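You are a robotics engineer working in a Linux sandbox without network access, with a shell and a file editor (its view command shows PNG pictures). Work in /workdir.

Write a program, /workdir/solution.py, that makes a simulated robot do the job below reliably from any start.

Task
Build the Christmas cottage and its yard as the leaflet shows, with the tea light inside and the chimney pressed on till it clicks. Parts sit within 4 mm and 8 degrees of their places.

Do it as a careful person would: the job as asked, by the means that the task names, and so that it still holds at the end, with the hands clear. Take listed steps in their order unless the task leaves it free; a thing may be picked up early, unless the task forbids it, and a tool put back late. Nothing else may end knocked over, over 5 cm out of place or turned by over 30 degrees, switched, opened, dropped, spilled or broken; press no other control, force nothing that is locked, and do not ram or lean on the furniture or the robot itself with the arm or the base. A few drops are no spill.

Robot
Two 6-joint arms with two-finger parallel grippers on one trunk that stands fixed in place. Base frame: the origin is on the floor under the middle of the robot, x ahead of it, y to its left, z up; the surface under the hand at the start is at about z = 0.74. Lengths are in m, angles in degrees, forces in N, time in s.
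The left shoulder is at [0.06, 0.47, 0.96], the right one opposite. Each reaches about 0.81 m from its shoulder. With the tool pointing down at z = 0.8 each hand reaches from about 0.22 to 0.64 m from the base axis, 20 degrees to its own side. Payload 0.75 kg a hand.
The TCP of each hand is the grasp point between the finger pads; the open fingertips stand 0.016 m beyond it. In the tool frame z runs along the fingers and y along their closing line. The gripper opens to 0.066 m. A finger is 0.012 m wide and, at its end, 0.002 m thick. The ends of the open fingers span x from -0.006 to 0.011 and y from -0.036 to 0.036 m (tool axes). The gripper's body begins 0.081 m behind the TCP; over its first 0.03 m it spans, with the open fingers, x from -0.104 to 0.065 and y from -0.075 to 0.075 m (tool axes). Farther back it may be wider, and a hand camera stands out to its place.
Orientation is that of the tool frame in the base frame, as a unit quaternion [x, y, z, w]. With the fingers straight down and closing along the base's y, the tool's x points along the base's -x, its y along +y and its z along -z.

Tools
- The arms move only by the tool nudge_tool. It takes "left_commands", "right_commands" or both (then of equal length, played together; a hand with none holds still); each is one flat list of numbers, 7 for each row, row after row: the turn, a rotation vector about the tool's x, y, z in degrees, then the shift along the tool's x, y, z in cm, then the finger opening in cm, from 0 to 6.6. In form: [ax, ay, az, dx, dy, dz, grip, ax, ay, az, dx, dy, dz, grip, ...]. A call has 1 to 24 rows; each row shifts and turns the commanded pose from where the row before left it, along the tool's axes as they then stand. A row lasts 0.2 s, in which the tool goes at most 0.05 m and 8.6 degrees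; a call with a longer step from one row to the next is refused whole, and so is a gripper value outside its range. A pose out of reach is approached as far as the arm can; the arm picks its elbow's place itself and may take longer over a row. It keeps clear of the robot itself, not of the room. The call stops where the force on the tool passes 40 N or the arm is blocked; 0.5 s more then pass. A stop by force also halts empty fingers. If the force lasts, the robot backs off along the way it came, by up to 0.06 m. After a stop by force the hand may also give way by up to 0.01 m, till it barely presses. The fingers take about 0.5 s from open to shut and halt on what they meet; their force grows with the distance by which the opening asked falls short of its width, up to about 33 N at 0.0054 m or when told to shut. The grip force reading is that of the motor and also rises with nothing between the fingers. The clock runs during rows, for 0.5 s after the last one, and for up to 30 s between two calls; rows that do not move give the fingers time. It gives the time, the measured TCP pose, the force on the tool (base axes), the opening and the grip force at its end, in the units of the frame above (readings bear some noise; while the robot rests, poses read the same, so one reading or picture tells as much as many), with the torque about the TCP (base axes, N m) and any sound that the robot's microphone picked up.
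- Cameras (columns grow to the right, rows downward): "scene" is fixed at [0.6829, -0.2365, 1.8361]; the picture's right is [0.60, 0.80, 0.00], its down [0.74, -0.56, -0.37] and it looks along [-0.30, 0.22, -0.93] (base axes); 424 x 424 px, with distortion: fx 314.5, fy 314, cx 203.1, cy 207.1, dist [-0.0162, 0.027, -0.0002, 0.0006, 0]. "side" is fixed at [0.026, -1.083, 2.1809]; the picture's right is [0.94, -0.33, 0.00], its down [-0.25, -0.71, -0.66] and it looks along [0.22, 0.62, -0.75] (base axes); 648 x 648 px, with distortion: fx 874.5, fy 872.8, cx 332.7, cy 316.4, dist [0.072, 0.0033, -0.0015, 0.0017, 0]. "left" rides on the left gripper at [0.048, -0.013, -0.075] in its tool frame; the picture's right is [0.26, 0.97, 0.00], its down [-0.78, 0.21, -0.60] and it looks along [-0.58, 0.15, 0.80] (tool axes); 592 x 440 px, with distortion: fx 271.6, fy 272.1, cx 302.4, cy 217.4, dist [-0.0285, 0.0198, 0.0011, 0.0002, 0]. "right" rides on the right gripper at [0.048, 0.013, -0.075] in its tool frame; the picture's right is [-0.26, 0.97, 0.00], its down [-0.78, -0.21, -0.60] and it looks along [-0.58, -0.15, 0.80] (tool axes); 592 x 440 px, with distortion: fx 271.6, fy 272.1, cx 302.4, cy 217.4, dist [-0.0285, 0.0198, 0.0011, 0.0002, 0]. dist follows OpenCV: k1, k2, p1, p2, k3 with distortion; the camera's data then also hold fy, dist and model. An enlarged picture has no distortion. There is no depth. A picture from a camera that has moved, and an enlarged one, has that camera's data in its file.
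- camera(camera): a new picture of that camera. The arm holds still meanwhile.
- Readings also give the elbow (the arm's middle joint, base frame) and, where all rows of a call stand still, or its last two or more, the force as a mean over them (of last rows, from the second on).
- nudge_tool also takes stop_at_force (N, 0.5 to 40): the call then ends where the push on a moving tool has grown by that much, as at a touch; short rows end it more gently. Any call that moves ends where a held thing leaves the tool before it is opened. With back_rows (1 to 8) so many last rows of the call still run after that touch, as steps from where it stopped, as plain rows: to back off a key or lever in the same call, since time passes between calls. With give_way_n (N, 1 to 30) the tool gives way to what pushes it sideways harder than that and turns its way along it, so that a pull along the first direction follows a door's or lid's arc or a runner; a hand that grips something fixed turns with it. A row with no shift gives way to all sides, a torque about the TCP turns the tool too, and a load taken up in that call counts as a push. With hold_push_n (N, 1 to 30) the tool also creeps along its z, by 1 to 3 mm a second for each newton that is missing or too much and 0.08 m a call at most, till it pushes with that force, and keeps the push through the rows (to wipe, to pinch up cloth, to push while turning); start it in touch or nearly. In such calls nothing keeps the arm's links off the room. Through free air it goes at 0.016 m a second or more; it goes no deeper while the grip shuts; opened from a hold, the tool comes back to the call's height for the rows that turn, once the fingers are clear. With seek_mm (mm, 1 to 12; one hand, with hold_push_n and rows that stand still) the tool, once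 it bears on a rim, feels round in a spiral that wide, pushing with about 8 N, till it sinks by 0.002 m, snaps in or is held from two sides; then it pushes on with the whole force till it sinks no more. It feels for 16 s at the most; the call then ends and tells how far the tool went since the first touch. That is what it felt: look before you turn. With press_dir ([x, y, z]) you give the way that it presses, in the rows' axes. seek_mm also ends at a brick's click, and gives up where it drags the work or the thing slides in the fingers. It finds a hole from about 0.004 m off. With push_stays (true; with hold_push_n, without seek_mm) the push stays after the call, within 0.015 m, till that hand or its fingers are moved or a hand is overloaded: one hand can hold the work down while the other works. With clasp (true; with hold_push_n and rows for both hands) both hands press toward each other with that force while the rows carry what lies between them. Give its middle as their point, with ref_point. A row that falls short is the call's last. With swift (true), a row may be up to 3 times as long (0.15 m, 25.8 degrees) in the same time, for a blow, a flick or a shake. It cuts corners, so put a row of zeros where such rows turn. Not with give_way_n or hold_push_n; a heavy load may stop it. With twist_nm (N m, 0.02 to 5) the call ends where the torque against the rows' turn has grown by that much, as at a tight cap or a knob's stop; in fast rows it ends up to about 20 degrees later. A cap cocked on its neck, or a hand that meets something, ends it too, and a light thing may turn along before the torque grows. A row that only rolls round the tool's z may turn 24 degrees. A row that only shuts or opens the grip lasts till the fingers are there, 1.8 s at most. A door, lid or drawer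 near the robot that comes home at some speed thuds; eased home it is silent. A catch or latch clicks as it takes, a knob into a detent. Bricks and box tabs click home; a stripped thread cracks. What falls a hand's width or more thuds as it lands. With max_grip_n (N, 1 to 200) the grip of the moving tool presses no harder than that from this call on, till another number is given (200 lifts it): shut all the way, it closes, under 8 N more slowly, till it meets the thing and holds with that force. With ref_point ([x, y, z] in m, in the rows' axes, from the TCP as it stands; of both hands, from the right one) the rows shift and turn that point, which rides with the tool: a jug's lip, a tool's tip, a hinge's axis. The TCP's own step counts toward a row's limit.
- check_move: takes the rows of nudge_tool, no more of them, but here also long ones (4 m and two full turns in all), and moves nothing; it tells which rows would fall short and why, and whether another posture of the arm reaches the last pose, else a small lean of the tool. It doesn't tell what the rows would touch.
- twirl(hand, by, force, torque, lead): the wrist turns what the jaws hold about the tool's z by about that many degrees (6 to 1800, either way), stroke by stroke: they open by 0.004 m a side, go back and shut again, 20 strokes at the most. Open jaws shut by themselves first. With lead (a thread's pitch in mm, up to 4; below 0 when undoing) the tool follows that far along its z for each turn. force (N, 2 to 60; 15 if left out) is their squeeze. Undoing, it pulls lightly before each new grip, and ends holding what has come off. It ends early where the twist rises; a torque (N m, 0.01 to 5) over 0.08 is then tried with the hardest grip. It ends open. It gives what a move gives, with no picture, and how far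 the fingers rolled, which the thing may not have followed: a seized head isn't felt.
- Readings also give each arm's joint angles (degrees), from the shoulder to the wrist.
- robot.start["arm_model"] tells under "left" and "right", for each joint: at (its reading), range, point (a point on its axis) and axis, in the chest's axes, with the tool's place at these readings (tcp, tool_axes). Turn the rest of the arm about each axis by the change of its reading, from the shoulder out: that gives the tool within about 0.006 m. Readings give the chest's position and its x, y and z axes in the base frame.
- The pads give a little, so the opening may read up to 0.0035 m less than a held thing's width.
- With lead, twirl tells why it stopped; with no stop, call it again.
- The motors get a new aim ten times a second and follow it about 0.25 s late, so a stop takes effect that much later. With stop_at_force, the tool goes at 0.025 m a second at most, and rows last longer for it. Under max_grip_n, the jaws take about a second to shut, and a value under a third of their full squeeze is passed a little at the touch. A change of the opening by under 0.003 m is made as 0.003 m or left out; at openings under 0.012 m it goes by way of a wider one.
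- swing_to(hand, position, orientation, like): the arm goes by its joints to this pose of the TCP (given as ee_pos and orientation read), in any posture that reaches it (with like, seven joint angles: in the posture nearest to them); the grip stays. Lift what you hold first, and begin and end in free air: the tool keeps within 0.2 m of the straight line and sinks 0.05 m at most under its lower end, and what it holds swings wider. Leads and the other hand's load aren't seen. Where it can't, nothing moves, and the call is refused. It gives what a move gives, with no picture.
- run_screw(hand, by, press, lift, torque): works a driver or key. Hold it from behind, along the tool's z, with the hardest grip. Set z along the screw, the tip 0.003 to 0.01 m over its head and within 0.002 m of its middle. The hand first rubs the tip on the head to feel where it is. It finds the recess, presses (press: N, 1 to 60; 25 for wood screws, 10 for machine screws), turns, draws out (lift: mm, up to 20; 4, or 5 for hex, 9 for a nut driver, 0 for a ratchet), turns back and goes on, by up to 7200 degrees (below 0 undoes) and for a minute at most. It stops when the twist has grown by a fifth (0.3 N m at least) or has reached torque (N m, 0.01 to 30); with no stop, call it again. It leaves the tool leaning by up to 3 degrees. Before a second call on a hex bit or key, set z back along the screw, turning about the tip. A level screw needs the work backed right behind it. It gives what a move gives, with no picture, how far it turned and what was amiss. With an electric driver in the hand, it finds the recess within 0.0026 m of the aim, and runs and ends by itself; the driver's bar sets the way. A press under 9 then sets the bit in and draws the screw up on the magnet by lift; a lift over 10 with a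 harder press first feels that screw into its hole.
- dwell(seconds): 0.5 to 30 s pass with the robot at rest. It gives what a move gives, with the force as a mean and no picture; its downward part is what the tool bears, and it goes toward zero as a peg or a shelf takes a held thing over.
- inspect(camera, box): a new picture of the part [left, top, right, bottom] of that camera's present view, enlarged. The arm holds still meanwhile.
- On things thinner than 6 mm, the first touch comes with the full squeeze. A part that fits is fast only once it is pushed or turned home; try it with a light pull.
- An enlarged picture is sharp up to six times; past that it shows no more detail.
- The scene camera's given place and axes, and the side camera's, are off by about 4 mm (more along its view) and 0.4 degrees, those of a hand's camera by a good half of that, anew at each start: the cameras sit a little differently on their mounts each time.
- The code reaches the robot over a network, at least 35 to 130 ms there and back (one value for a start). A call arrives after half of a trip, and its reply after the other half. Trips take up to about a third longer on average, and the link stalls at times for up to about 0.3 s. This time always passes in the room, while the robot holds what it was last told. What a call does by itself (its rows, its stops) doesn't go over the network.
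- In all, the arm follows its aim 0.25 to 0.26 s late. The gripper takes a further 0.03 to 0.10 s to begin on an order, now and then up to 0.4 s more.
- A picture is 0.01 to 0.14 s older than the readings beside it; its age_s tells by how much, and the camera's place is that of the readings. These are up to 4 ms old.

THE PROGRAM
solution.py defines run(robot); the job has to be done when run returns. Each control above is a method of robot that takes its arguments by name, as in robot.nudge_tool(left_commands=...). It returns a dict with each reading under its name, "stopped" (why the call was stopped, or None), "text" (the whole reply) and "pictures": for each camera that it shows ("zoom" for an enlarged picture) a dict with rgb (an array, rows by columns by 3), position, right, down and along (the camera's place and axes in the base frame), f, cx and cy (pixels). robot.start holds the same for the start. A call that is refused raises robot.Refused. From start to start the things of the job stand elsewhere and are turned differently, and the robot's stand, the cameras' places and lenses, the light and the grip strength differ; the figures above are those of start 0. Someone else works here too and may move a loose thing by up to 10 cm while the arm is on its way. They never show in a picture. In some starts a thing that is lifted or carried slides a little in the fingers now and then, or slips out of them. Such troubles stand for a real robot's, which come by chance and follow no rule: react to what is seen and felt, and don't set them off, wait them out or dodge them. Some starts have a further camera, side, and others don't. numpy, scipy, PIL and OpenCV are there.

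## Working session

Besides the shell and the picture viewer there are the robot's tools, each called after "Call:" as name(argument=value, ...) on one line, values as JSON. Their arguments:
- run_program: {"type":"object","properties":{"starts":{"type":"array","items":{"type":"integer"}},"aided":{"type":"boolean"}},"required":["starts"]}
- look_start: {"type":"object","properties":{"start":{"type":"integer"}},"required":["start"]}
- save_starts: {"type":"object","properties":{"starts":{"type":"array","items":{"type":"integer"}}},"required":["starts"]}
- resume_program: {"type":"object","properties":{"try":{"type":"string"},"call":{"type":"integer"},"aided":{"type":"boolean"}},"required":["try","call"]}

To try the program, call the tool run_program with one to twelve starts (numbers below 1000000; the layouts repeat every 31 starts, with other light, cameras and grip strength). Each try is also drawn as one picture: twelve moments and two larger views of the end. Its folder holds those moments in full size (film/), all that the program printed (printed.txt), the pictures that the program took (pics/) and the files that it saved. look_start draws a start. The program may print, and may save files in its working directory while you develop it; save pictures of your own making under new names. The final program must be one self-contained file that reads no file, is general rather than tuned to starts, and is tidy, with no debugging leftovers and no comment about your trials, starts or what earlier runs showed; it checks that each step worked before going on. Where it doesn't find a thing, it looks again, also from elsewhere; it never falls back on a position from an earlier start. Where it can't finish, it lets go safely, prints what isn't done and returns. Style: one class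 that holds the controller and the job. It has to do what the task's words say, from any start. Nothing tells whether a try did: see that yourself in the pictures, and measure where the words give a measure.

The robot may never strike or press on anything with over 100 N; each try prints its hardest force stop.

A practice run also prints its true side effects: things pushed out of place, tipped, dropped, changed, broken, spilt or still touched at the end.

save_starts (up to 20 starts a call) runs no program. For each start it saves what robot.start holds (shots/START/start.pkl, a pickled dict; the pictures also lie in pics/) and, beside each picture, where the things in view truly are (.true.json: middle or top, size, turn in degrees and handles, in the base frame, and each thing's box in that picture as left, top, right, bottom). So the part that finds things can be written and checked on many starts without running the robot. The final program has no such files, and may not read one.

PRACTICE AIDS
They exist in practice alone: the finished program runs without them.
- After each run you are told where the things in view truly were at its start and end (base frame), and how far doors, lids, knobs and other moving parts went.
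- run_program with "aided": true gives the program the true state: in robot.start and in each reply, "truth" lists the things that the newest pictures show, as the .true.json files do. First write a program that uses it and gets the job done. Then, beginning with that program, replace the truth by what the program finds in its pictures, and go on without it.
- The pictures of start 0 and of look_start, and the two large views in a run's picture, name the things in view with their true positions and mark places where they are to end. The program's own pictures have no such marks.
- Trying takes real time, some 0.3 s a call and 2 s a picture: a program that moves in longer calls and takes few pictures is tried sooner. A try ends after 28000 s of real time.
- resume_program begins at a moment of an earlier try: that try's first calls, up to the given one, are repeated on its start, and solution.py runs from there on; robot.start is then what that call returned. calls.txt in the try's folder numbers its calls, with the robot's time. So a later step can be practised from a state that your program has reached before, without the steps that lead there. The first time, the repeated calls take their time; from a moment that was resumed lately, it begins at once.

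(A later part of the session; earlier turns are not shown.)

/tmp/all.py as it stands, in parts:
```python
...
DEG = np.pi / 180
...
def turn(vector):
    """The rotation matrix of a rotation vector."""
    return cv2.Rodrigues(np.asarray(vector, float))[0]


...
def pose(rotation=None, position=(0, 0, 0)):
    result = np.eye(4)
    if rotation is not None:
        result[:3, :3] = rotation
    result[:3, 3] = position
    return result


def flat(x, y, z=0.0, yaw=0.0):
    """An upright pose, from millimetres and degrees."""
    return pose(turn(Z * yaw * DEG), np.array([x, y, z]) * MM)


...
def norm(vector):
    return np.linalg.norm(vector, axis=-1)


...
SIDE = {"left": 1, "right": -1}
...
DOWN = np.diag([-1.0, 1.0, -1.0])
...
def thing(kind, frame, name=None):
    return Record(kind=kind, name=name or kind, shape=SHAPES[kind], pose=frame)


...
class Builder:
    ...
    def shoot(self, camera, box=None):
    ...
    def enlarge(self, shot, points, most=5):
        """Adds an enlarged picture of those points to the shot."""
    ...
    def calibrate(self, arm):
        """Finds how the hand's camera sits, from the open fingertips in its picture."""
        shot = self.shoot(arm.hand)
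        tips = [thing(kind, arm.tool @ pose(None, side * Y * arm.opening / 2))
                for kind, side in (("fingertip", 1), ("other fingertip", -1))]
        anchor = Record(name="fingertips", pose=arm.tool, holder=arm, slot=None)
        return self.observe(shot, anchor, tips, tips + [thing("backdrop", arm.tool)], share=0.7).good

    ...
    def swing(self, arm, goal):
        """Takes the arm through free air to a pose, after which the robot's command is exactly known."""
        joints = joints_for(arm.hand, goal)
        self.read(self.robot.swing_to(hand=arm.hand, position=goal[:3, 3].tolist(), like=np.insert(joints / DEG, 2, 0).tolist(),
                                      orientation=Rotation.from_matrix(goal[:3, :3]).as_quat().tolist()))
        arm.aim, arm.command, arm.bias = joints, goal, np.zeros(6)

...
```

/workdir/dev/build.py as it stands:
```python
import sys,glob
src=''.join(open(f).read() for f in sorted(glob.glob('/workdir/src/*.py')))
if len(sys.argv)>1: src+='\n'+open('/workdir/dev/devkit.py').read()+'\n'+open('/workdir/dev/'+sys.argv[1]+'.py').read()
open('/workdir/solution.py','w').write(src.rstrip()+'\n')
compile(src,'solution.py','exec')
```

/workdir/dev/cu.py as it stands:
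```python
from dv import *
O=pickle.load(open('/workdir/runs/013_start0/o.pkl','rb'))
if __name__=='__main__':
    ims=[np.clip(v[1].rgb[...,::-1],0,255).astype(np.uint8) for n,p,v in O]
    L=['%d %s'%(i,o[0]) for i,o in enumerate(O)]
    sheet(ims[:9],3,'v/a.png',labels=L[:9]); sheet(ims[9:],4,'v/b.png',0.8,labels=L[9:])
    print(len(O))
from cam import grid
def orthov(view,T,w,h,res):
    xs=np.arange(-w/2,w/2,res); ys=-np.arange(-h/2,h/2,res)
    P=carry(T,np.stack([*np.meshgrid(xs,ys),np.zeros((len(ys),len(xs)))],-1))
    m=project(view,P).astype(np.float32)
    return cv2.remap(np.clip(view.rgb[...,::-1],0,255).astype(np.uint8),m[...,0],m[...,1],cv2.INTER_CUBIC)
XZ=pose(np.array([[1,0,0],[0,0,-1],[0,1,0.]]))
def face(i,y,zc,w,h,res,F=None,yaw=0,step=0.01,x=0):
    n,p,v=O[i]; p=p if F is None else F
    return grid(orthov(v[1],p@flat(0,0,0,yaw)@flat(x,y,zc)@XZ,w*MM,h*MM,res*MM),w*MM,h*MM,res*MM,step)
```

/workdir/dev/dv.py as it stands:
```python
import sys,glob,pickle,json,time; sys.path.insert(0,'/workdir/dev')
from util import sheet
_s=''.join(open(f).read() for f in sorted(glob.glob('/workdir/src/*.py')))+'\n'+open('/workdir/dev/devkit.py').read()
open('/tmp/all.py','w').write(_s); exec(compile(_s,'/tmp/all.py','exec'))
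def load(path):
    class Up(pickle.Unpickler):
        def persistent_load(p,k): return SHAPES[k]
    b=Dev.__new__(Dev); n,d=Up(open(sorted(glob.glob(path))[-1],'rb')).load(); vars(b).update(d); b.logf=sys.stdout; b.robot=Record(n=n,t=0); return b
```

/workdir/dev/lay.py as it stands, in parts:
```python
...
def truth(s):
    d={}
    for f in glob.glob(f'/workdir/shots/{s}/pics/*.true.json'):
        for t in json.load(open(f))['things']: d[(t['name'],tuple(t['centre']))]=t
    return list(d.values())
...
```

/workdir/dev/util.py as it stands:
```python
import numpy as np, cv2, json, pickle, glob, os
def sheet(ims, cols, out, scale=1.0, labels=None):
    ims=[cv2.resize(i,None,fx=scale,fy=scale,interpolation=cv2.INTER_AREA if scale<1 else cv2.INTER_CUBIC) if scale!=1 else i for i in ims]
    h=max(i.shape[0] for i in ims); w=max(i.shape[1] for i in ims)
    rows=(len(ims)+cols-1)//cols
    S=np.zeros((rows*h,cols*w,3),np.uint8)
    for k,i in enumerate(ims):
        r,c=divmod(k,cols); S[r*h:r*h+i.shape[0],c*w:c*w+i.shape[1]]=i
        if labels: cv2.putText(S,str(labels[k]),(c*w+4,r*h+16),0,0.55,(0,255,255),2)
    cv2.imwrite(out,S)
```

View /workdir/v/a.png

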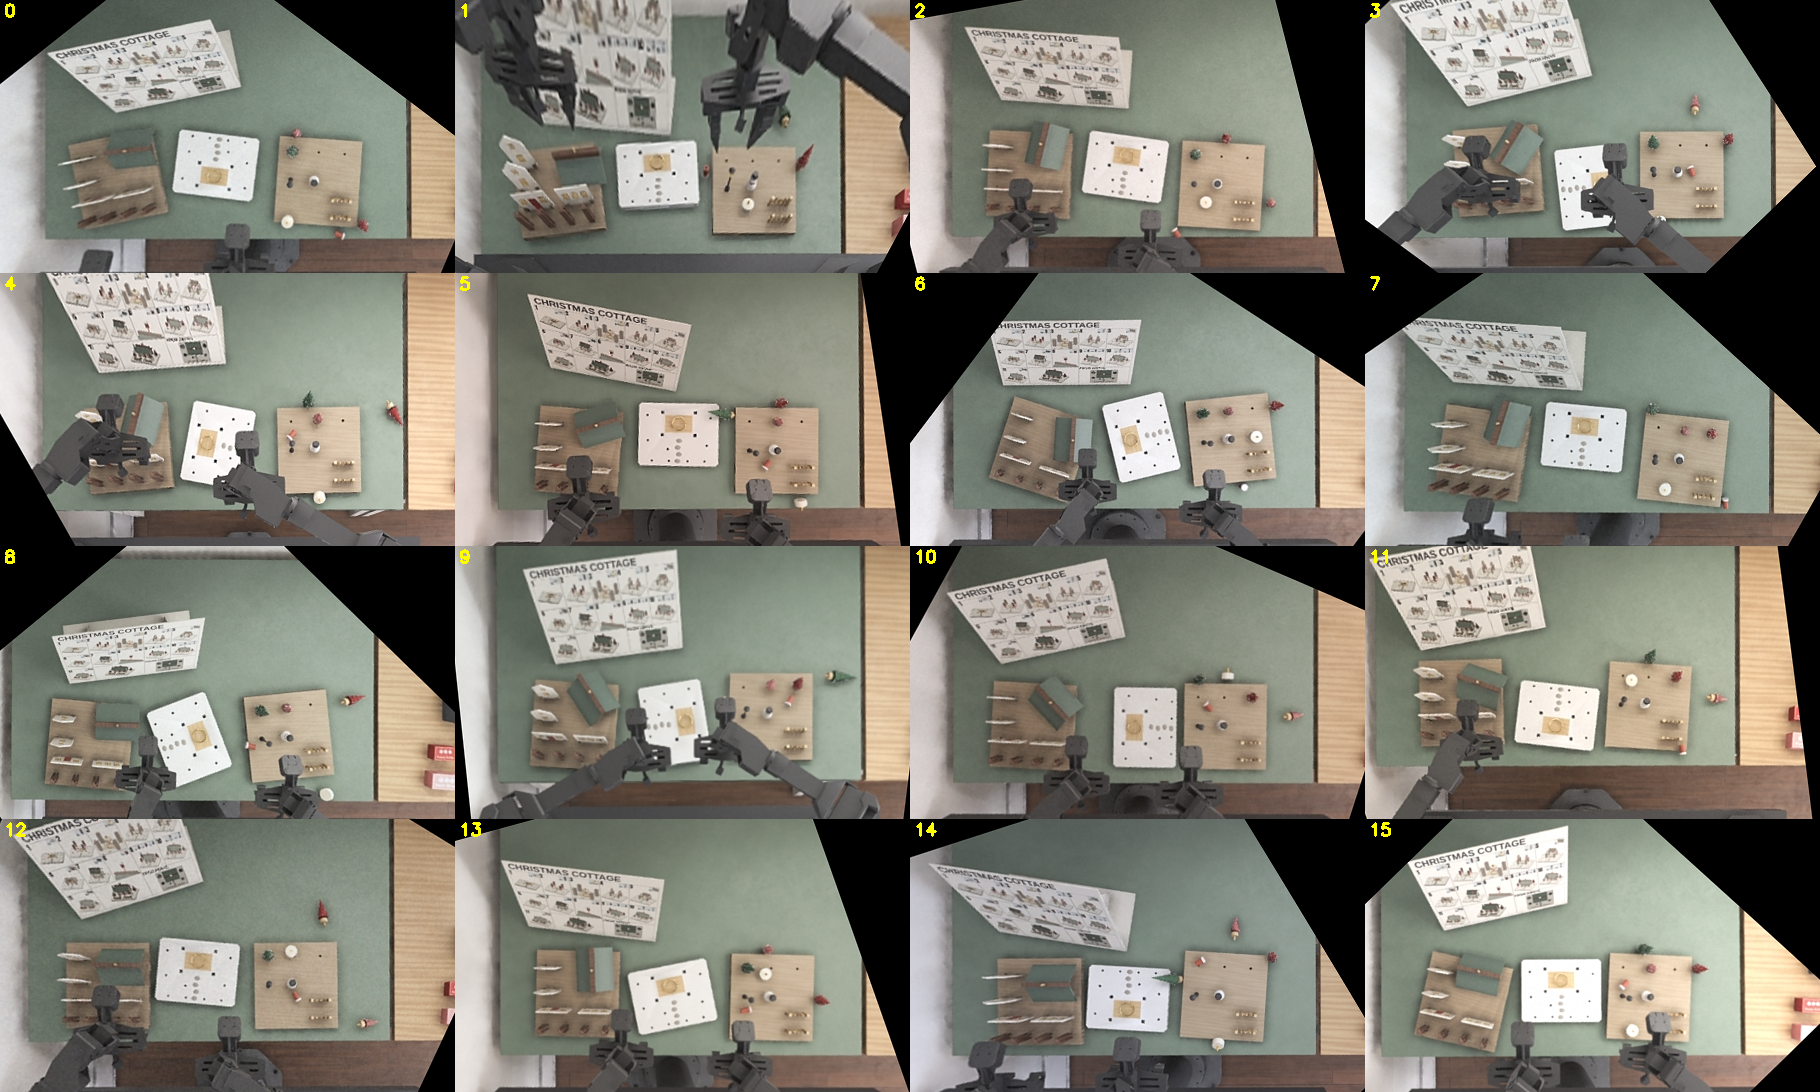

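```bash
cd /workdir && cat > /tmp/t.py <<'E'
import sys; sys.path.insert(0,'/workdir/dev')
from cu import *
tab=[thing('table',flat(680,0,740))]
import devkit if False else None
E
cat > /tmp/t.py <<'E'
import sys; sys.path.insert(0,'/workdir/dev')
from cu import *
def side(i,zc,w,h,res=.18):
    n,p,v=O[i]; d=p[:3,3]-v[1].pose[:3,3]; az=np.degrees(np.arctan2(d[1],d[0]))-90
    F=pose(turn(Z*az*DEG),p[:3,3])
    im=face(i,0,zc,w,h,res,F=F,step=.005); print(i,n,'zc',zc,'elev',np.degrees(np.arctan2(-d[2],norm(d[:2]))).round())
    return im
sheet([side(10,30,50,90,.14),side(11,30,50,90,.14),side(12,40,40,110,.14),side(13,40,40,110,.14),side(20,20,60,70,.14)],5,'v/a.png')
sheet([side(14,50,60,140),side(15,50,60,140),side(17,30,60,110),side(18,40,60,130),side(19,40,60,130)],5,'v/b.png')
E
python /tmp/t.py
```

```text
10 snowman zc 30 elev 40.0
11 snowman zc 30 elev 39.0
12 lamp zc 40 elev 41.0
13 lamp zc 40 elev 41.0
20 tea light zc 20 elev 38.0
14 green tree zc 50 elev 43.0
15 green tree zc 50 elev 43.0
17 pink tree zc 30 elev 40.0
18 red tree zc 40 elev 42.0
19 red tree zc 40 elev 40.0
```

View /workdir/v/a.png

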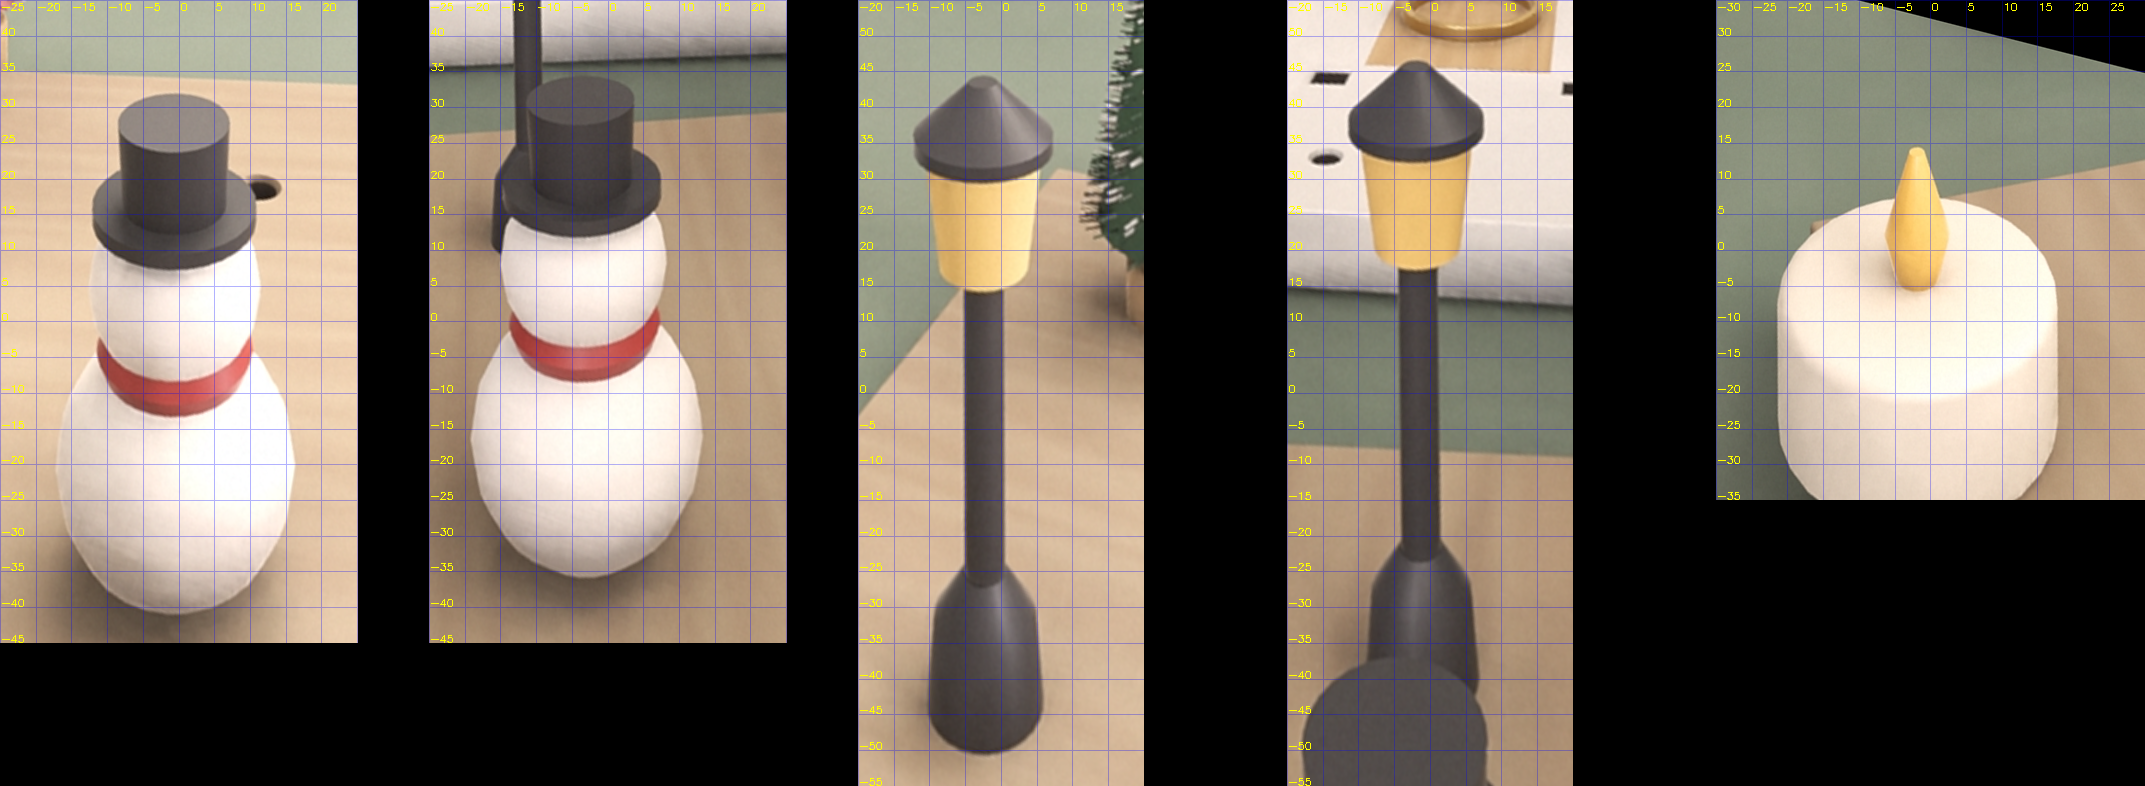

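View /workdir/v/b.png

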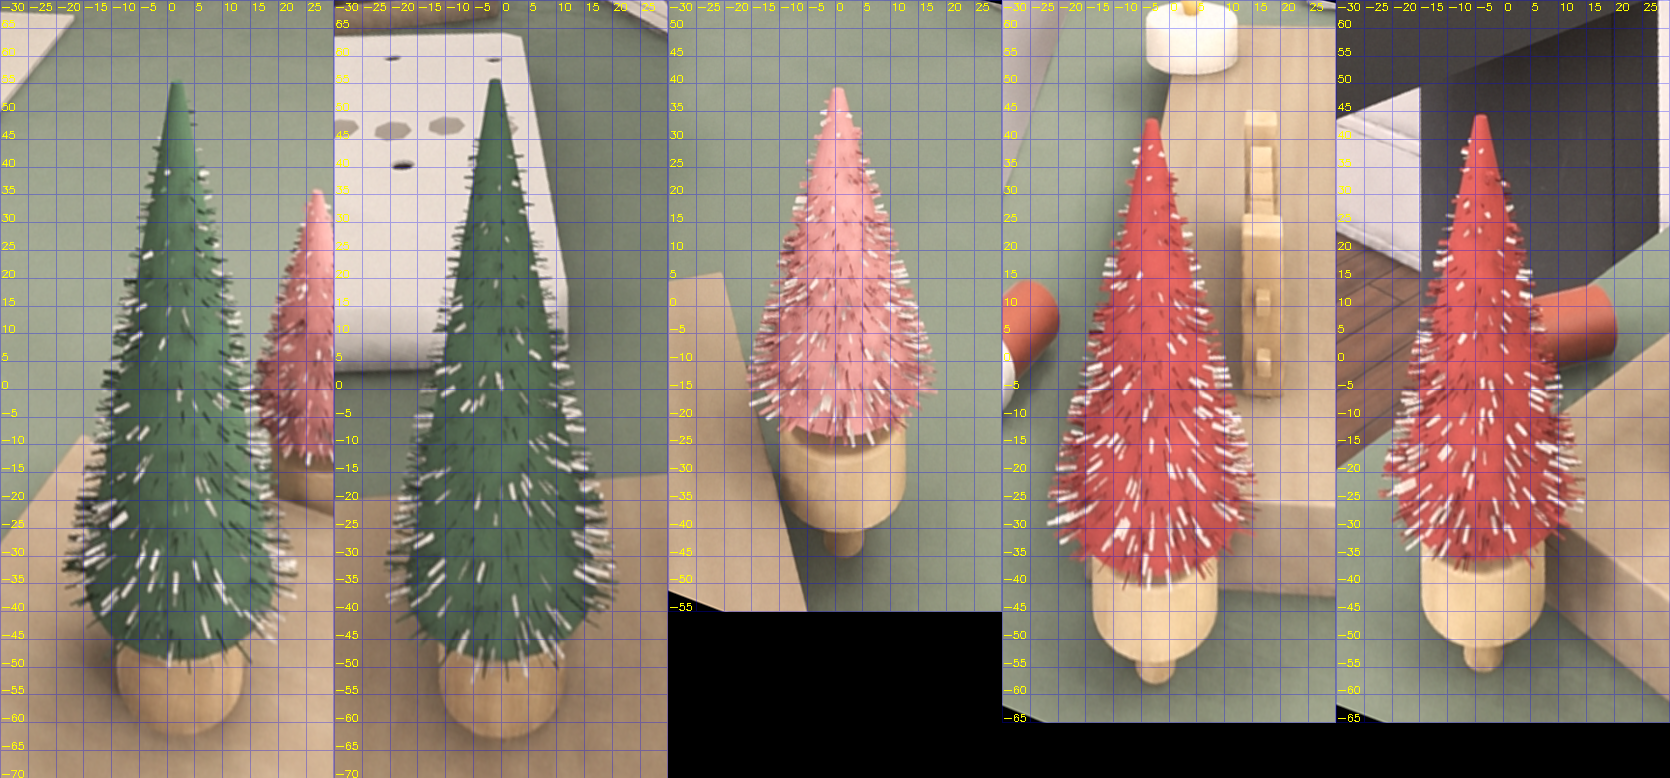

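```bash
cd /workdir
cat > dev/exp10.py <<'E'
def eye(arm,target,dist,elev,az):
    d=np.array([np.cos(az*DEG)*np.cos(elev*DEG),np.sin(az*DEG)*np.cos(elev*DEG),-np.sin(elev*DEG)])
    R=turn(Z*(az-15*SIDE[arm.hand])*DEG)@turn(-Y*(90-elev-22)*DEG)@DOWN
    return pose(R,target-d*dist-R@arm.lens[:3,3])
def body(b):
    L,R=b.arms['left'],b.arms['right']; rec=[b.robot.start]
    keep=lambda:rec.append(b.robot.last)
    for a in (L,R): b.calibrate(a); keep()
    for a in (L,R): b.swing(a,eye(a,np.array([.45,.28*SIDE[a.hand],.75]),.42,55,-12*SIDE[a.hand])); keep()
    s=b.shoot('scene'); keep()
    for sy in (1,-1): b.enlarge(s,np.array([[x,y*sy,.76] for x in (.26,.76) for y in (-.1,.6)])); keep()
    for a in (L,R): b.shoot(a.hand); keep()
    for a in (L,R): b.swing(a,eye(a,np.array([.56,.16 if a is L else -.3,.75]),.36,60,-25 if a is L else 0)); keep()
    for a in (L,R): b.shoot(a.hand); keep()
    b.swing(L,eye(L,np.array([.8,.22,.82]),.45,32,-10)); s=b.shoot('left')
    b.enlarge(s,np.array([[x,y,z] for x in (.7,.85) for y in (.05,.45) for z in (.75,.9)])); keep()
    pickle.dump([{k:v for k,v in r.items() if k!='text'} for r in rec],open('rec.pkl','wb'))
E
python dev/build.py exp10; python - <<'E'
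import sys; sys.path.insert(0,'/workdir/dev')
from lay import *
for s in range(16):
    print(s,[(t['name'][:3],t['tilt'],round(t['foot_top_z'][0]*1000-740)) for t in truth(s) if ('tree' in t['name'] or 'tea' in t['name']) and t['tilt']>3])
E
```

```text
0 []
1 [('gre', 102, -22), ('pin', 106, -17)]
2 []
3 [('bat', 42, -6), ('pin', 106, -17)]
4 [('bat', 37, -1), ('red', 104, -20)]
5 [('bat', 90, -8), ('gre', 56, -19)]
6 []
7 []
8 [('bat', 135, -14), ('red', 104, -20)]
9 [('bat', 40, -2), ('gre', 102, -22)]
10 [('bat', 90, -8), ('pin', 106, -21)]
11 [('pin', 106, -21)]
12 [('pin', 106, -21), ('red', 104, -17)]
13 []
14 [('bat', 39, -5), ('gre', 46, -15), ('pin', 106, -17)]
15 []
```

Call:
run_program(starts=[0,1,3,4,5,8,9,10,12,14], aided=true)

```text
start 0: the program ran to its end; ended at 8 s after 16 calls; force stops 0; side effects: none; picture: runs/014_start0/film.png
truly, at the start (base frame, m): snowy yard base middle [0.517, 0.042, 0.752], turned 83.0 degrees; grooved corner post middle [0.345, 0.439, 0.785], turned -78.0 degrees; grooved corner post middle [0.359, 0.375, 0.785], turned -78.0 degrees; grooved corner post middle [0.372, 0.31, 0.785], turned -78.0 degrees; grooved corner post middle [0.386, 0.246, 0.785], turned -78.0 degrees; door wall middle [0.411, 0.417, 0.793], turned -78.0 degrees; window wall middle [0.438, 0.29, 0.793], turned -78.0 degrees; gable wall middle [0.466, 0.449, 0.812], turned -78.0 degrees; gable wall middle [0.539, 0.465, 0.812], turned -78.0 degrees; battery tea light middle [0.337, -0.191, 0.776], turned 23.0 degrees; cottage roof middle [0.572, 0.305, 0.794], turned 96.0 degrees; picket fence middle [0.353, -0.359, 0.77], turned -94.0 degrees; picket fence middle [0.408, -0.362, 0.77], turned -94.0 degrees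; green brush tree middle [0.564, -0.208, 0.804], turned -94.0 degrees; pink brush tree middle [0.621, -0.221, 0.78], turned 84.0 degrees; red brush tree middle [0.328, -0.433, 0.788], turned 95.0 degrees
truly, at the end (base frame, m): snowy yard base middle [0.517, 0.042, 0.752], turned 83.0 degrees; grooved corner post middle [0.345, 0.439, 0.785], turned -78.0 degrees; grooved corner post middle [0.359, 0.375, 0.785], turned -78.0 degrees; grooved corner post middle [0.372, 0.31, 0.785], turned -78.0 degrees; grooved corner post middle [0.386, 0.246, 0.785], turned -78.0 degrees; door wall middle [0.411, 0.417, 0.793], turned -78.0 degrees; window wall middle [0.438, 0.29, 0.793], turned -78.0 degrees; gable wall middle [0.466, 0.449, 0.812], turned -78.0 degrees; gable wall middle [0.539, 0.465, 0.812], turned -78.0 degrees; battery tea light middle [0.337, -0.191, 0.776], turned 23.0 degrees; cottage roof middle [0.572, 0.305, 0.794], turned 96.0 degrees; picket fence middle [0.353, -0.359, 0.77], turned -94.0 degrees; picket fence middle [0.408, -0.362, 0.77], turned -94.0 degrees; green brush tree middle [0.564, -0.208, 0.804], turned -94.0 degrees; pink brush tree middle [0.621, -0.221, 0.78], turned 84.0 degrees; red brush tree middle [0.328, -0.433, 0.788], turned 95.0 degrees

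start 1: the program ran to its end; ended at 9 s after 16 calls; force stops 0; side effects: none; picture: runs/014_start1/film.png
truly, at the start (base frame, m): snowy yard base middle [0.471, 0.074, 0.752], turned -87.0 degrees; grooved corner post middle [0.297, 0.483, 0.785], turned -83.0 degrees; grooved corner post middle [0.306, 0.417, 0.785], turned -83.0 degrees; grooved corner post middle [0.314, 0.352, 0.785], turned -83.0 degrees; grooved corner post middle [0.322, 0.286, 0.785], turned -83.0 degrees; door wall middle [0.361, 0.456, 0.793], turned -83.0 degrees; window wall middle [0.378, 0.327, 0.793], turned -83.0 degrees; gable wall middle [0.418, 0.483, 0.812], turned -83.0 degrees; gable wall middle [0.492, 0.493, 0.812], turned -83.0 degrees; battery tea light middle [0.362, -0.214, 0.776], turned 61.0 degrees; cottage roof middle [0.491, 0.316, 0.794], turned -83.0 degrees; picket fence middle [0.315, -0.315, 0.77], turned -90.0 degrees; picket fence middle [0.37, -0.315, 0.77], turned -90.0 degrees; green brush tree middle [0.676, -0.337, 0.754], turned -133.0 degrees; pink brush tree middle [0.644, -0.255, 0.753], turned -33.0 degrees; red brush tree middle [0.496, -0.387, 0.788], turned -89.0 degrees
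truly, at the end (base frame, m): snowy yard base middle [0.471, 0.074, 0.752], turned -87.0 degrees; grooved corner post middle [0.297, 0.483, 0.785], turned -83.0 degrees; grooved corner post middle [0.306, 0.417, 0.785], turned -83.0 degrees; grooved corner post middle [0.314, 0.352, 0.785], turned -83.0 degrees; grooved corner post middle [0.322, 0.286, 0.785], turned -83.0 degrees; door wall middle [0.361, 0.456, 0.793], turned -83.0 degrees; window wall middle [0.378, 0.327, 0.793], turned -83.0 degrees; gable wall middle [0.418, 0.483, 0.812], turned -83.0 degrees; gable wall middle [0.492, 0.493, 0.812], turned -83.0 degrees; battery tea light middle [0.362, -0.214, 0.776], turned 61.0 degrees; cottage roof middle [0.491, 0.316, 0.794], turned -83.0 degrees; picket fence middle [0.315, -0.315, 0.77], turned -90.0 degrees; picket fence middle [0.37, -0.315, 0.77], turned -90.0 degrees; green brush tree middle [0.676, -0.337, 0.754], turned -133.0 degrees; pink brush tree middle [0.644, -0.255, 0.753], turned -33.0 degrees; red brush tree middle [0.496, -0.387, 0.788], turned -89.0 degrees

start 3: the program ran to its end; ended at 8 s after 16 calls; force stops 0; side effects: none; picture: runs/014_start3/film.png
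truly, at the start (base frame, m): snowy yard base middle [0.431, 0.007, 0.752], turned -174.0 degrees; grooved corner post middle [0.369, 0.397, 0.785], turned -86.0 degrees; grooved corner post middle [0.374, 0.331, 0.785], turned -86.0 degrees; grooved corner post middle [0.379, 0.266, 0.785], turned -86.0 degrees; grooved corner post middle [0.384, 0.2, 0.785], turned -86.0 degrees; door wall middle [0.431, 0.367, 0.793], turned -86.0 degrees; window wall middle [0.441, 0.237, 0.793], turned -86.0 degrees; gable wall middle [0.49, 0.391, 0.812], turned -86.0 degrees; gable wall middle [0.564, 0.397, 0.812], turned -86.0 degrees; battery tea light middle [0.311, -0.218, 0.765], turned 53.0 degrees; cottage roof middle [0.559, 0.243, 0.794], turned 148.0 degrees; picket fence middle [0.365, -0.365, 0.77], turned -90.0 degrees; picket fence middle [0.42, -0.365, 0.77], turned -90.0 degrees; green brush tree middle [0.565, -0.2, 0.804], turned -90.0 degrees; pink brush tree middle [0.7, -0.335, 0.753], turned 89.0 degrees; red brush tree middle [0.577, -0.437, 0.788], turned -56.0 degrees
truly, at the end (base frame, m): snowy yard base middle [0.431, 0.007, 0.752], turned -174.0 degrees; grooved corner post middle [0.369, 0.397, 0.785], turned -86.0 degrees; grooved corner post middle [0.374, 0.331, 0.785], turned -86.0 degrees; grooved corner post middle [0.379, 0.266, 0.785], turned -86.0 degrees; grooved corner post middle [0.384, 0.2, 0.785], turned -86.0 degrees; door wall middle [0.431, 0.367, 0.793], turned -86.0 degrees; window wall middle [0.441, 0.237, 0.793], turned -86.0 degrees; gable wall middle [0.49, 0.391, 0.812], turned -86.0 degrees; gable wall middle [0.564, 0.397, 0.812], turned -86.0 degrees; battery tea light middle [0.311, -0.218, 0.765], turned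 53.0 degrees; cottage roof middle [0.559, 0.243, 0.794], turned 148.0 degrees; picket fence middle [0.365, -0.365, 0.77], turned -90.0 degrees; picket fence middle [0.42, -0.365, 0.77], turned -90.0 degrees; green brush tree middle [0.565, -0.2, 0.804], turned -90.0 degrees; pink brush tree middle [0.7, -0.335, 0.753], turned 89.0 degrees; red brush tree middle [0.577, -0.437, 0.788], turned -56.0 degrees

start 4: the program ran to its end; ended at 10 s after 16 calls; force stops 0; side effects: none; picture: runs/014_start4/film.png
truly, at the start (base frame, m): snowy yard base middle [0.48, 0.028, 0.752], turned -11.0 degrees; grooved corner post middle [0.354, 0.412, 0.785], turned -85.0 degrees; grooved corner post middle [0.359, 0.346, 0.785], turned -85.0 degrees; grooved corner post middle [0.365, 0.281, 0.785], turned -85.0 degrees; grooved corner post middle [0.37, 0.215, 0.785], turned -85.0 degrees; door wall middle [0.416, 0.382, 0.793], turned -85.0 degrees; window wall middle [0.427, 0.253, 0.793], turned -85.0 degrees; gable wall middle [0.474, 0.407, 0.812], turned -85.0 degrees; gable wall middle [0.549, 0.413, 0.812], turned -85.0 degrees; battery tea light middle [0.303, -0.303, 0.765], turned -4.0 degrees; cottage roof middle [0.559, 0.276, 0.794], turned -15.0 degrees; picket fence middle [0.36, -0.38, 0.77], turned -89.0 degrees; picket fence middle [0.415, -0.379, 0.77], turned -89.0 degrees; green brush tree middle [0.614, -0.267, 0.798], turned 10.0 degrees; pink brush tree middle [0.558, -0.296, 0.786], turned -89.0 degrees; red brush tree middle [0.584, -0.552, 0.754], turned -55.0 degrees
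truly, at the end (base frame, m): snowy yard base middle [0.48, 0.028, 0.752], turned -11.0 degrees; grooved corner post middle [0.354, 0.412, 0.785], turned -85.0 degrees; grooved corner post middle [0.359, 0.346, 0.785], turned -85.0 degrees; grooved corner post middle [0.365, 0.281, 0.785], turned -85.0 degrees; grooved corner post middle [0.37, 0.215, 0.785], turned -85.0 degrees; door wall middle [0.416, 0.382, 0.793], turned -85.0 degrees; window wall middle [0.427, 0.253, 0.793], turned -85.0 degrees; gable wall middle [0.474, 0.407, 0.812], turned -85.0 degrees; gable wall middle [0.549, 0.413, 0.812], turned -85.0 degrees; battery tea light middle [0.303, -0.303, 0.765], turned -4.0 degrees; cottage roof middle [0.559, 0.276, 0.794], turned -15.0 degrees; picket fence middle [0.36, -0.38, 0.77], turned -89.0 degrees; picket fence middle [0.415, -0.379, 0.77], turned -89.0 degrees; green brush tree middle [0.614, -0.267, 0.798], turned 10.0 degrees; pink brush tree middle [0.558, -0.296, 0.786], turned -89.0 degrees; red brush tree middle [0.584, -0.552, 0.754], turned -55.0 degrees

start 5: the program ran to its end; ended at 9 s after 16 calls; force stops 0; side effects: none; picture: runs/014_start5/film.png
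truly, at the start (base frame, m): snowy yard base middle [0.519, 0.016, 0.752], turned -91.0 degrees; grooved corner post middle [0.365, 0.451, 0.785], turned -95.0 degrees; grooved corner post middle [0.359, 0.386, 0.785], turned -95.0 degrees; grooved corner post middle [0.354, 0.32, 0.785], turned -95.0 degrees; grooved corner post middle [0.348, 0.254, 0.785], turned -95.0 degrees; door wall middle [0.421, 0.412, 0.793], turned -95.0 degrees; window wall middle [0.411, 0.282, 0.793], turned -95.0 degrees; gable wall middle [0.483, 0.427, 0.812], turned -95.0 degrees; gable wall middle [0.558, 0.42, 0.812], turned -95.0 degrees; battery tea light middle [0.286, -0.382, 0.759], turned 100.0 degrees; cottage roof middle [0.552, 0.271, 0.794], turned -74.0 degrees; picket fence middle [0.358, -0.378, 0.77], turned -91.0 degrees; picket fence middle [0.413, -0.379, 0.77], turned -91.0 degrees; green brush tree middle [0.587, -0.121, 0.775], turned 110.0 degrees; pink brush tree middle [0.559, -0.301, 0.786], turned -91.0 degrees; red brush tree middle [0.618, -0.312, 0.788], turned -166.0 degrees
truly, at the end (base frame, m): snowy yard base middle [0.519, 0.016, 0.752], turned -91.0 degrees; grooved corner post middle [0.365, 0.451, 0.785], turned -95.0 degrees; grooved corner post middle [0.359, 0.386, 0.785], turned -95.0 degrees; grooved corner post middle [0.354, 0.32, 0.785], turned -95.0 degrees; grooved corner post middle [0.348, 0.254, 0.785], turned -95.0 degrees; door wall middle [0.421, 0.412, 0.793], turned -95.0 degrees; window wall middle [0.411, 0.282, 0.793], turned -95.0 degrees; gable wall middle [0.483, 0.427, 0.812], turned -95.0 degrees; gable wall middle [0.558, 0.42, 0.812], turned -95.0 degrees; battery tea light middle [0.286, -0.382, 0.759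], turned 100.0 degrees; cottage roof middle [0.552, 0.271, 0.794], turned -74.0 degrees; picket fence middle [0.358, -0.378, 0.77], turned -91.0 degrees; picket fence middle [0.413, -0.379, 0.77], turned -91.0 degrees; green brush tree middle [0.587, -0.121, 0.775], turned 110.0 degrees; pink brush tree middle [0.559, -0.301, 0.786], turned -91.0 degrees; red brush tree middle [0.618, -0.312, 0.788], turned -166.0 degrees

start 8: the program ran to its end; ended at 10 s after 16 calls; force stops 0; side effects: none; picture: runs/014_start8/film.png
truly, at the start (base frame, m): snowy yard base middle [0.426, 0.128, 0.752], turned -159.0 degrees; grooved corner post middle [0.307, 0.563, 0.785], turned -95.0 degrees; grooved corner post middle [0.301, 0.497, 0.785], turned -95.0 degrees; grooved corner post middle [0.296, 0.431, 0.785], turned -95.0 degrees; grooved corner post middle [0.29, 0.365, 0.785], turned -95.0 degrees; door wall middle [0.364, 0.523, 0.793], turned -95.0 degrees; window wall middle [0.353, 0.393, 0.793], turned -95.0 degrees; gable wall middle [0.425, 0.538, 0.812], turned -95.0 degrees; gable wall middle [0.5, 0.531, 0.812], turned -95.0 degrees; battery tea light middle [0.249, -0.327, 0.753], turned -101.0 degrees; cottage roof middle [0.483, 0.363, 0.794], turned -92.0 degrees; picket fence middle [0.343, -0.284, 0.77], turned -84.0 degrees; picket fence middle [0.398, -0.278, 0.77], turned -84.0 degrees; green brush tree middle [0.525, -0.098, 0.804], turned -84.0 degrees; pink brush tree middle [0.534, -0.183, 0.786], turned -84.0 degrees; red brush tree middle [0.56, -0.409, 0.754], turned -117.0 degrees
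truly, at the end (base frame, m): snowy yard base middle [0.426, 0.128, 0.752], turned -159.0 degrees; grooved corner post middle [0.307, 0.563, 0.785], turned -95.0 degrees; grooved corner post middle [0.301, 0.497, 0.785], turned -95.0 degrees; grooved corner post middle [0.296, 0.431, 0.785], turned -95.0 degrees; grooved corner post middle [0.29, 0.365, 0.785], turned -95.0 degrees; door wall middle [0.364, 0.523, 0.793], turned -95.0 degrees; window wall middle [0.353, 0.393, 0.793], turned -95.0 degrees; gable wall middle [0.425, 0.538, 0.812], turned -95.0 degrees; gable wall middle [0.5, 0.531, 0.812], turned -95.0 degrees; battery tea light middle [0.249, -0.327, 0.753], turned -101.0 degrees; cottage roof middle [0.483, 0.363, 0.794], turned -92.0 degrees; picket fence middle [0.343, -0.284, 0.77], turned -84.0 degrees; picket fence middle [0.398, -0.278, 0.77], turned -84.0 degrees; green brush tree middle [0.525, -0.098, 0.804], turned -84.0 degrees; pink brush tree middle [0.534, -0.183, 0.786], turned -84.0 degrees; red brush tree middle [0.56, -0.409, 0.754], turned -117.0 degrees

start 9: the program ran to its end; ended at 9 s after 16 calls; force stops 0; side effects: none; picture: runs/014_start9/film.png
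truly, at the start (base frame, m): snowy yard base middle [0.455, 0.028, 0.752], turned -171.0 degrees; grooved corner post middle [0.349, 0.465, 0.785], turned -94.0 degrees; grooved corner post middle [0.344, 0.399, 0.785], turned -94.0 degrees; grooved corner post middle [0.339, 0.333, 0.785], turned -94.0 degrees; grooved corner post middle [0.334, 0.267, 0.785], turned -94.0 degrees; door wall middle [0.406, 0.425, 0.793], turned -94.0 degrees; window wall middle [0.396, 0.296, 0.793], turned -94.0 degrees; gable wall middle [0.467, 0.441, 0.812], turned -94.0 degrees; gable wall middle [0.542, 0.435, 0.812], turned -94.0 degrees; battery tea light middle [0.518, -0.131, 0.765], turned 6.0 degrees; cottage roof middle [0.535, 0.291, 0.794], turned 33.0 degrees; picket fence middle [0.369, -0.359, 0.77], turned -90.0 degrees; picket fence middle [0.424, -0.359, 0.77], turned -90.0 degrees; green brush tree middle [0.604, -0.514, 0.754], turned -177.0 degrees; pink brush tree middle [0.57, -0.281, 0.786], turned -90.0 degrees; red brush tree middle [0.569, -0.366, 0.794], turned -90.0 degrees
truly, at the end (base frame, m): snowy yard base middle [0.455, 0.028, 0.752], turned -171.0 degrees; grooved corner post middle [0.349, 0.465, 0.785], turned -94.0 degrees; grooved corner post middle [0.344, 0.399, 0.785], turned -94.0 degrees; grooved corner post middle [0.339, 0.333, 0.785], turned -94.0 degrees; grooved corner post middle [0.334, 0.267, 0.785], turned -94.0 degrees; door wall middle [0.406, 0.425, 0.793], turned -94.0 degrees; window wall middle [0.396, 0.296, 0.793], turned -94.0 degrees; gable wall middle [0.467, 0.441, 0.812], turned -94.0 degrees; gable wall middle [0.542, 0.435, 0.812], turned -94.0 degrees; battery tea light middle [0.518, -0.131, 0.765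], turned 6.0 degrees; cottage roof middle [0.535, 0.291, 0.794], turned 33.0 degrees; picket fence middle [0.369, -0.359, 0.77], turned -90.0 degrees; picket fence middle [0.424, -0.359, 0.77], turned -90.0 degrees; green brush tree middle [0.604, -0.514, 0.754], turned -177.0 degrees; pink brush tree middle [0.57, -0.281, 0.786], turned -90.0 degrees; red brush tree middle [0.569, -0.366, 0.794], turned -90.0 degrees

start 10: the program ran to its end; ended at 9 s after 16 calls; force stops 0; side effects: none; picture: runs/014_start10/film.png
truly, at the start (base frame, m): snowy yard base middle [0.457, -0.024, 0.752], turned -1.0 degrees; grooved corner post middle [0.356, 0.45, 0.785], turned -93.0 degrees; grooved corner post middle [0.353, 0.384, 0.785], turned -93.0 degrees; grooved corner post middle [0.349, 0.318, 0.785], turned -93.0 degrees; grooved corner post middle [0.346, 0.252, 0.785], turned -93.0 degrees; door wall middle [0.415, 0.411, 0.793], turned -93.0 degrees; window wall middle [0.407, 0.282, 0.793], turned -93.0 degrees; gable wall middle [0.475, 0.428, 0.812], turned -93.0 degrees; gable wall middle [0.55, 0.424, 0.812], turned -93.0 degrees; battery tea light middle [0.634, -0.295, 0.759], turned -93.0 degrees; cottage roof middle [0.536, 0.268, 0.794], turned -137.0 degrees; picket fence middle [0.354, -0.361, 0.77], turned -91.0 degrees; picket fence middle [0.409, -0.362, 0.77], turned -91.0 degrees; green brush tree middle [0.612, -0.2, 0.798], turned 145.0 degrees; pink brush tree middle [0.496, -0.513, 0.753], turned 177.0 degrees; red brush tree middle [0.554, -0.368, 0.794], turned -91.0 degrees
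truly, at the end (base frame, m): snowy yard base middle [0.457, -0.024, 0.752], turned -1.0 degrees; grooved corner post middle [0.356, 0.45, 0.785], turned -93.0 degrees; grooved corner post middle [0.353, 0.384, 0.785], turned -93.0 degrees; grooved corner post middle [0.349, 0.318, 0.785], turned -93.0 degrees; grooved corner post middle [0.346, 0.252, 0.785], turned -93.0 degrees; door wall middle [0.415, 0.411, 0.793], turned -93.0 degrees; window wall middle [0.407, 0.282, 0.793], turned -93.0 degrees; gable wall middle [0.475, 0.428, 0.812], turned -93.0 degrees; gable wall middle [0.55, 0.424, 0.812], turned -93.0 degrees; battery tea light middle [0.634, -0.295, 0.759], turned -93.0 degrees; cottage roof middle [0.536, 0.268, 0.794], turned -137.0 degrees; picket fence middle [0.354, -0.361, 0.77], turned -91.0 degrees; picket fence middle [0.409, -0.362, 0.77], turned -91.0 degrees; green brush tree middle [0.612, -0.2, 0.798], turned 145.0 degrees; pink brush tree middle [0.496, -0.513, 0.753], turned 177.0 degrees; red brush tree middle [0.554, -0.368, 0.794], turned -91.0 degrees

start 12: the program ran to its end; ended at 9 s after 16 calls; force stops 0; side effects: none; picture: runs/014_start12/film.png
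truly, at the start (base frame, m): snowy yard base middle [0.548, 0.099, 0.752], turned -95.0 degrees; grooved corner post middle [0.396, 0.493, 0.785], turned -91.0 degrees; grooved corner post middle [0.395, 0.427, 0.785], turned -91.0 degrees; grooved corner post middle [0.395, 0.361, 0.785], turned -91.0 degrees; grooved corner post middle [0.394, 0.295, 0.785], turned -91.0 degrees; door wall middle [0.456, 0.458, 0.793], turned -91.0 degrees; window wall middle [0.454, 0.328, 0.793], turned -91.0 degrees; gable wall middle [0.516, 0.477, 0.812], turned -91.0 degrees; gable wall middle [0.591, 0.476, 0.812], turned -91.0 degrees; battery tea light middle [0.611, -0.206, 0.776], turned 141.0 degrees; cottage roof middle [0.564, 0.339, 0.794], turned -91.0 degrees; picket fence middle [0.398, -0.299, 0.77], turned -90.0 degrees; picket fence middle [0.453, -0.298, 0.77], turned -90.0 degrees; green brush tree middle [0.597, -0.132, 0.804], turned -90.0 degrees; pink brush tree middle [0.379, -0.456, 0.753], turned 30.0 degrees; red brush tree middle [0.741, -0.31, 0.754], turned 5.0 degrees
truly, at the end (base frame, m): snowy yard base middle [0.548, 0.099, 0.752], turned -95.0 degrees; grooved corner post middle [0.396, 0.493, 0.785], turned -91.0 degrees; grooved corner post middle [0.395, 0.427, 0.785], turned -91.0 degrees; grooved corner post middle [0.395, 0.361, 0.785], turned -91.0 degrees; grooved corner post middle [0.394, 0.295, 0.785], turned -91.0 degrees; door wall middle [0.456, 0.458, 0.793], turned -91.0 degrees; window wall middle [0.454, 0.328, 0.793], turned -91.0 degrees; gable wall middle [0.516, 0.477, 0.812], turned -91.0 degrees; gable wall middle [0.591, 0.476, 0.812], turned -91.0 degrees; battery tea light middle [0.611, -0.206, 0.776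], turned 141.0 degrees; cottage roof middle [0.564, 0.339, 0.794], turned -91.0 degrees; picket fence middle [0.398, -0.299, 0.77], turned -90.0 degrees; picket fence middle [0.453, -0.298, 0.77], turned -90.0 degrees; green brush tree middle [0.597, -0.132, 0.804], turned -90.0 degrees; pink brush tree middle [0.379, -0.456, 0.753], turned 30.0 degrees; red brush tree middle [0.741, -0.31, 0.754], turned 5.0 degrees

start 14: the program ran to its end; ended at 10 s after 16 calls; force stops 0; side effects: none; picture: runs/014_start14/film.png
truly, at the start (base frame, m): snowy yard base middle [0.461, 0.028, 0.752], turned 87.0 degrees; grooved corner post middle [0.341, 0.414, 0.785], turned -90.0 degrees; grooved corner post middle [0.341, 0.348, 0.785], turned -90.0 degrees; grooved corner post middle [0.341, 0.282, 0.785], turned -90.0 degrees; grooved corner post middle [0.342, 0.216, 0.785], turned -90.0 degrees; door wall middle [0.401, 0.379, 0.793], turned -90.0 degrees; window wall middle [0.402, 0.249, 0.793], turned -90.0 degrees; gable wall middle [0.461, 0.399, 0.812], turned -90.0 degrees; gable wall middle [0.536, 0.4, 0.812], turned -90.0 degrees; battery tea light middle [0.308, -0.264, 0.765], turned -43.0 degrees; cottage roof middle [0.512, 0.263, 0.794], turned -90.0 degrees; picket fence middle [0.357, -0.351, 0.77], turned -94.0 degrees; picket fence middle [0.412, -0.355, 0.77], turned -94.0 degrees; green brush tree middle [0.526, -0.108, 0.782], turned -109.0 degrees; pink brush tree middle [0.688, -0.32, 0.753], turned -91.0 degrees; red brush tree middle [0.593, -0.438, 0.788], turned 12.0 degrees
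truly, at the end (base frame, m): snowy yard base middle [0.461, 0.028, 0.752], turned 87.0 degrees; grooved corner post middle [0.341, 0.414, 0.785], turned -90.0 degrees; grooved corner post middle [0.341, 0.348, 0.785], turned -90.0 degrees; grooved corner post middle [0.341, 0.282, 0.785], turned -90.0 degrees; grooved corner post middle [0.342, 0.216, 0.785], turned -90.0 degrees; door wall middle [0.401, 0.379, 0.793], turned -90.0 degrees; window wall middle [0.402, 0.249, 0.793], turned -90.0 degrees; gable wall middle [0.461, 0.399, 0.812], turned -90.0 degrees; gable wall middle [0.536, 0.4, 0.812], turned -90.0 degrees; battery tea light middle [0.308, -0.264, 0.765], turned -43.0 degrees; cottage roof middle [0.512, 0.263, 0.794], turned -90.0 degrees; picket fence middle [0.412, -0.355, 0.77], turned -94.0 degrees; green brush tree middle [0.526, -0.108, 0.782], turned -109.0 degrees; pink brush tree middle [0.688, -0.32, 0.753], turned -91.0 degrees; red brush tree middle [0.593, -0.438, 0.788], turned 12.0 degrees; little lamp post middle [0.473, -0.194, 0.794], turned -94.0 degrees
```

```bash
cd /workdir && cat > /tmp/t.py <<'E'
import sys; sys.path.insert(0,'/workdir/dev')
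from dv import *
ims=[];S=[0,1,3,4,5,8,9,10,12,14]
for s in S:
    r=pickle.load(open(f'runs/014_start{s}/rec.pkl','rb'))
    ims.append(r[-1]['pictures']['zoom']['rgb'][::-1,::-1,::-1].copy())
sheet(ims,4,'v/a.png',0.85,labels=S)
E
python /tmp/t.py
```

```text
(no output)
```

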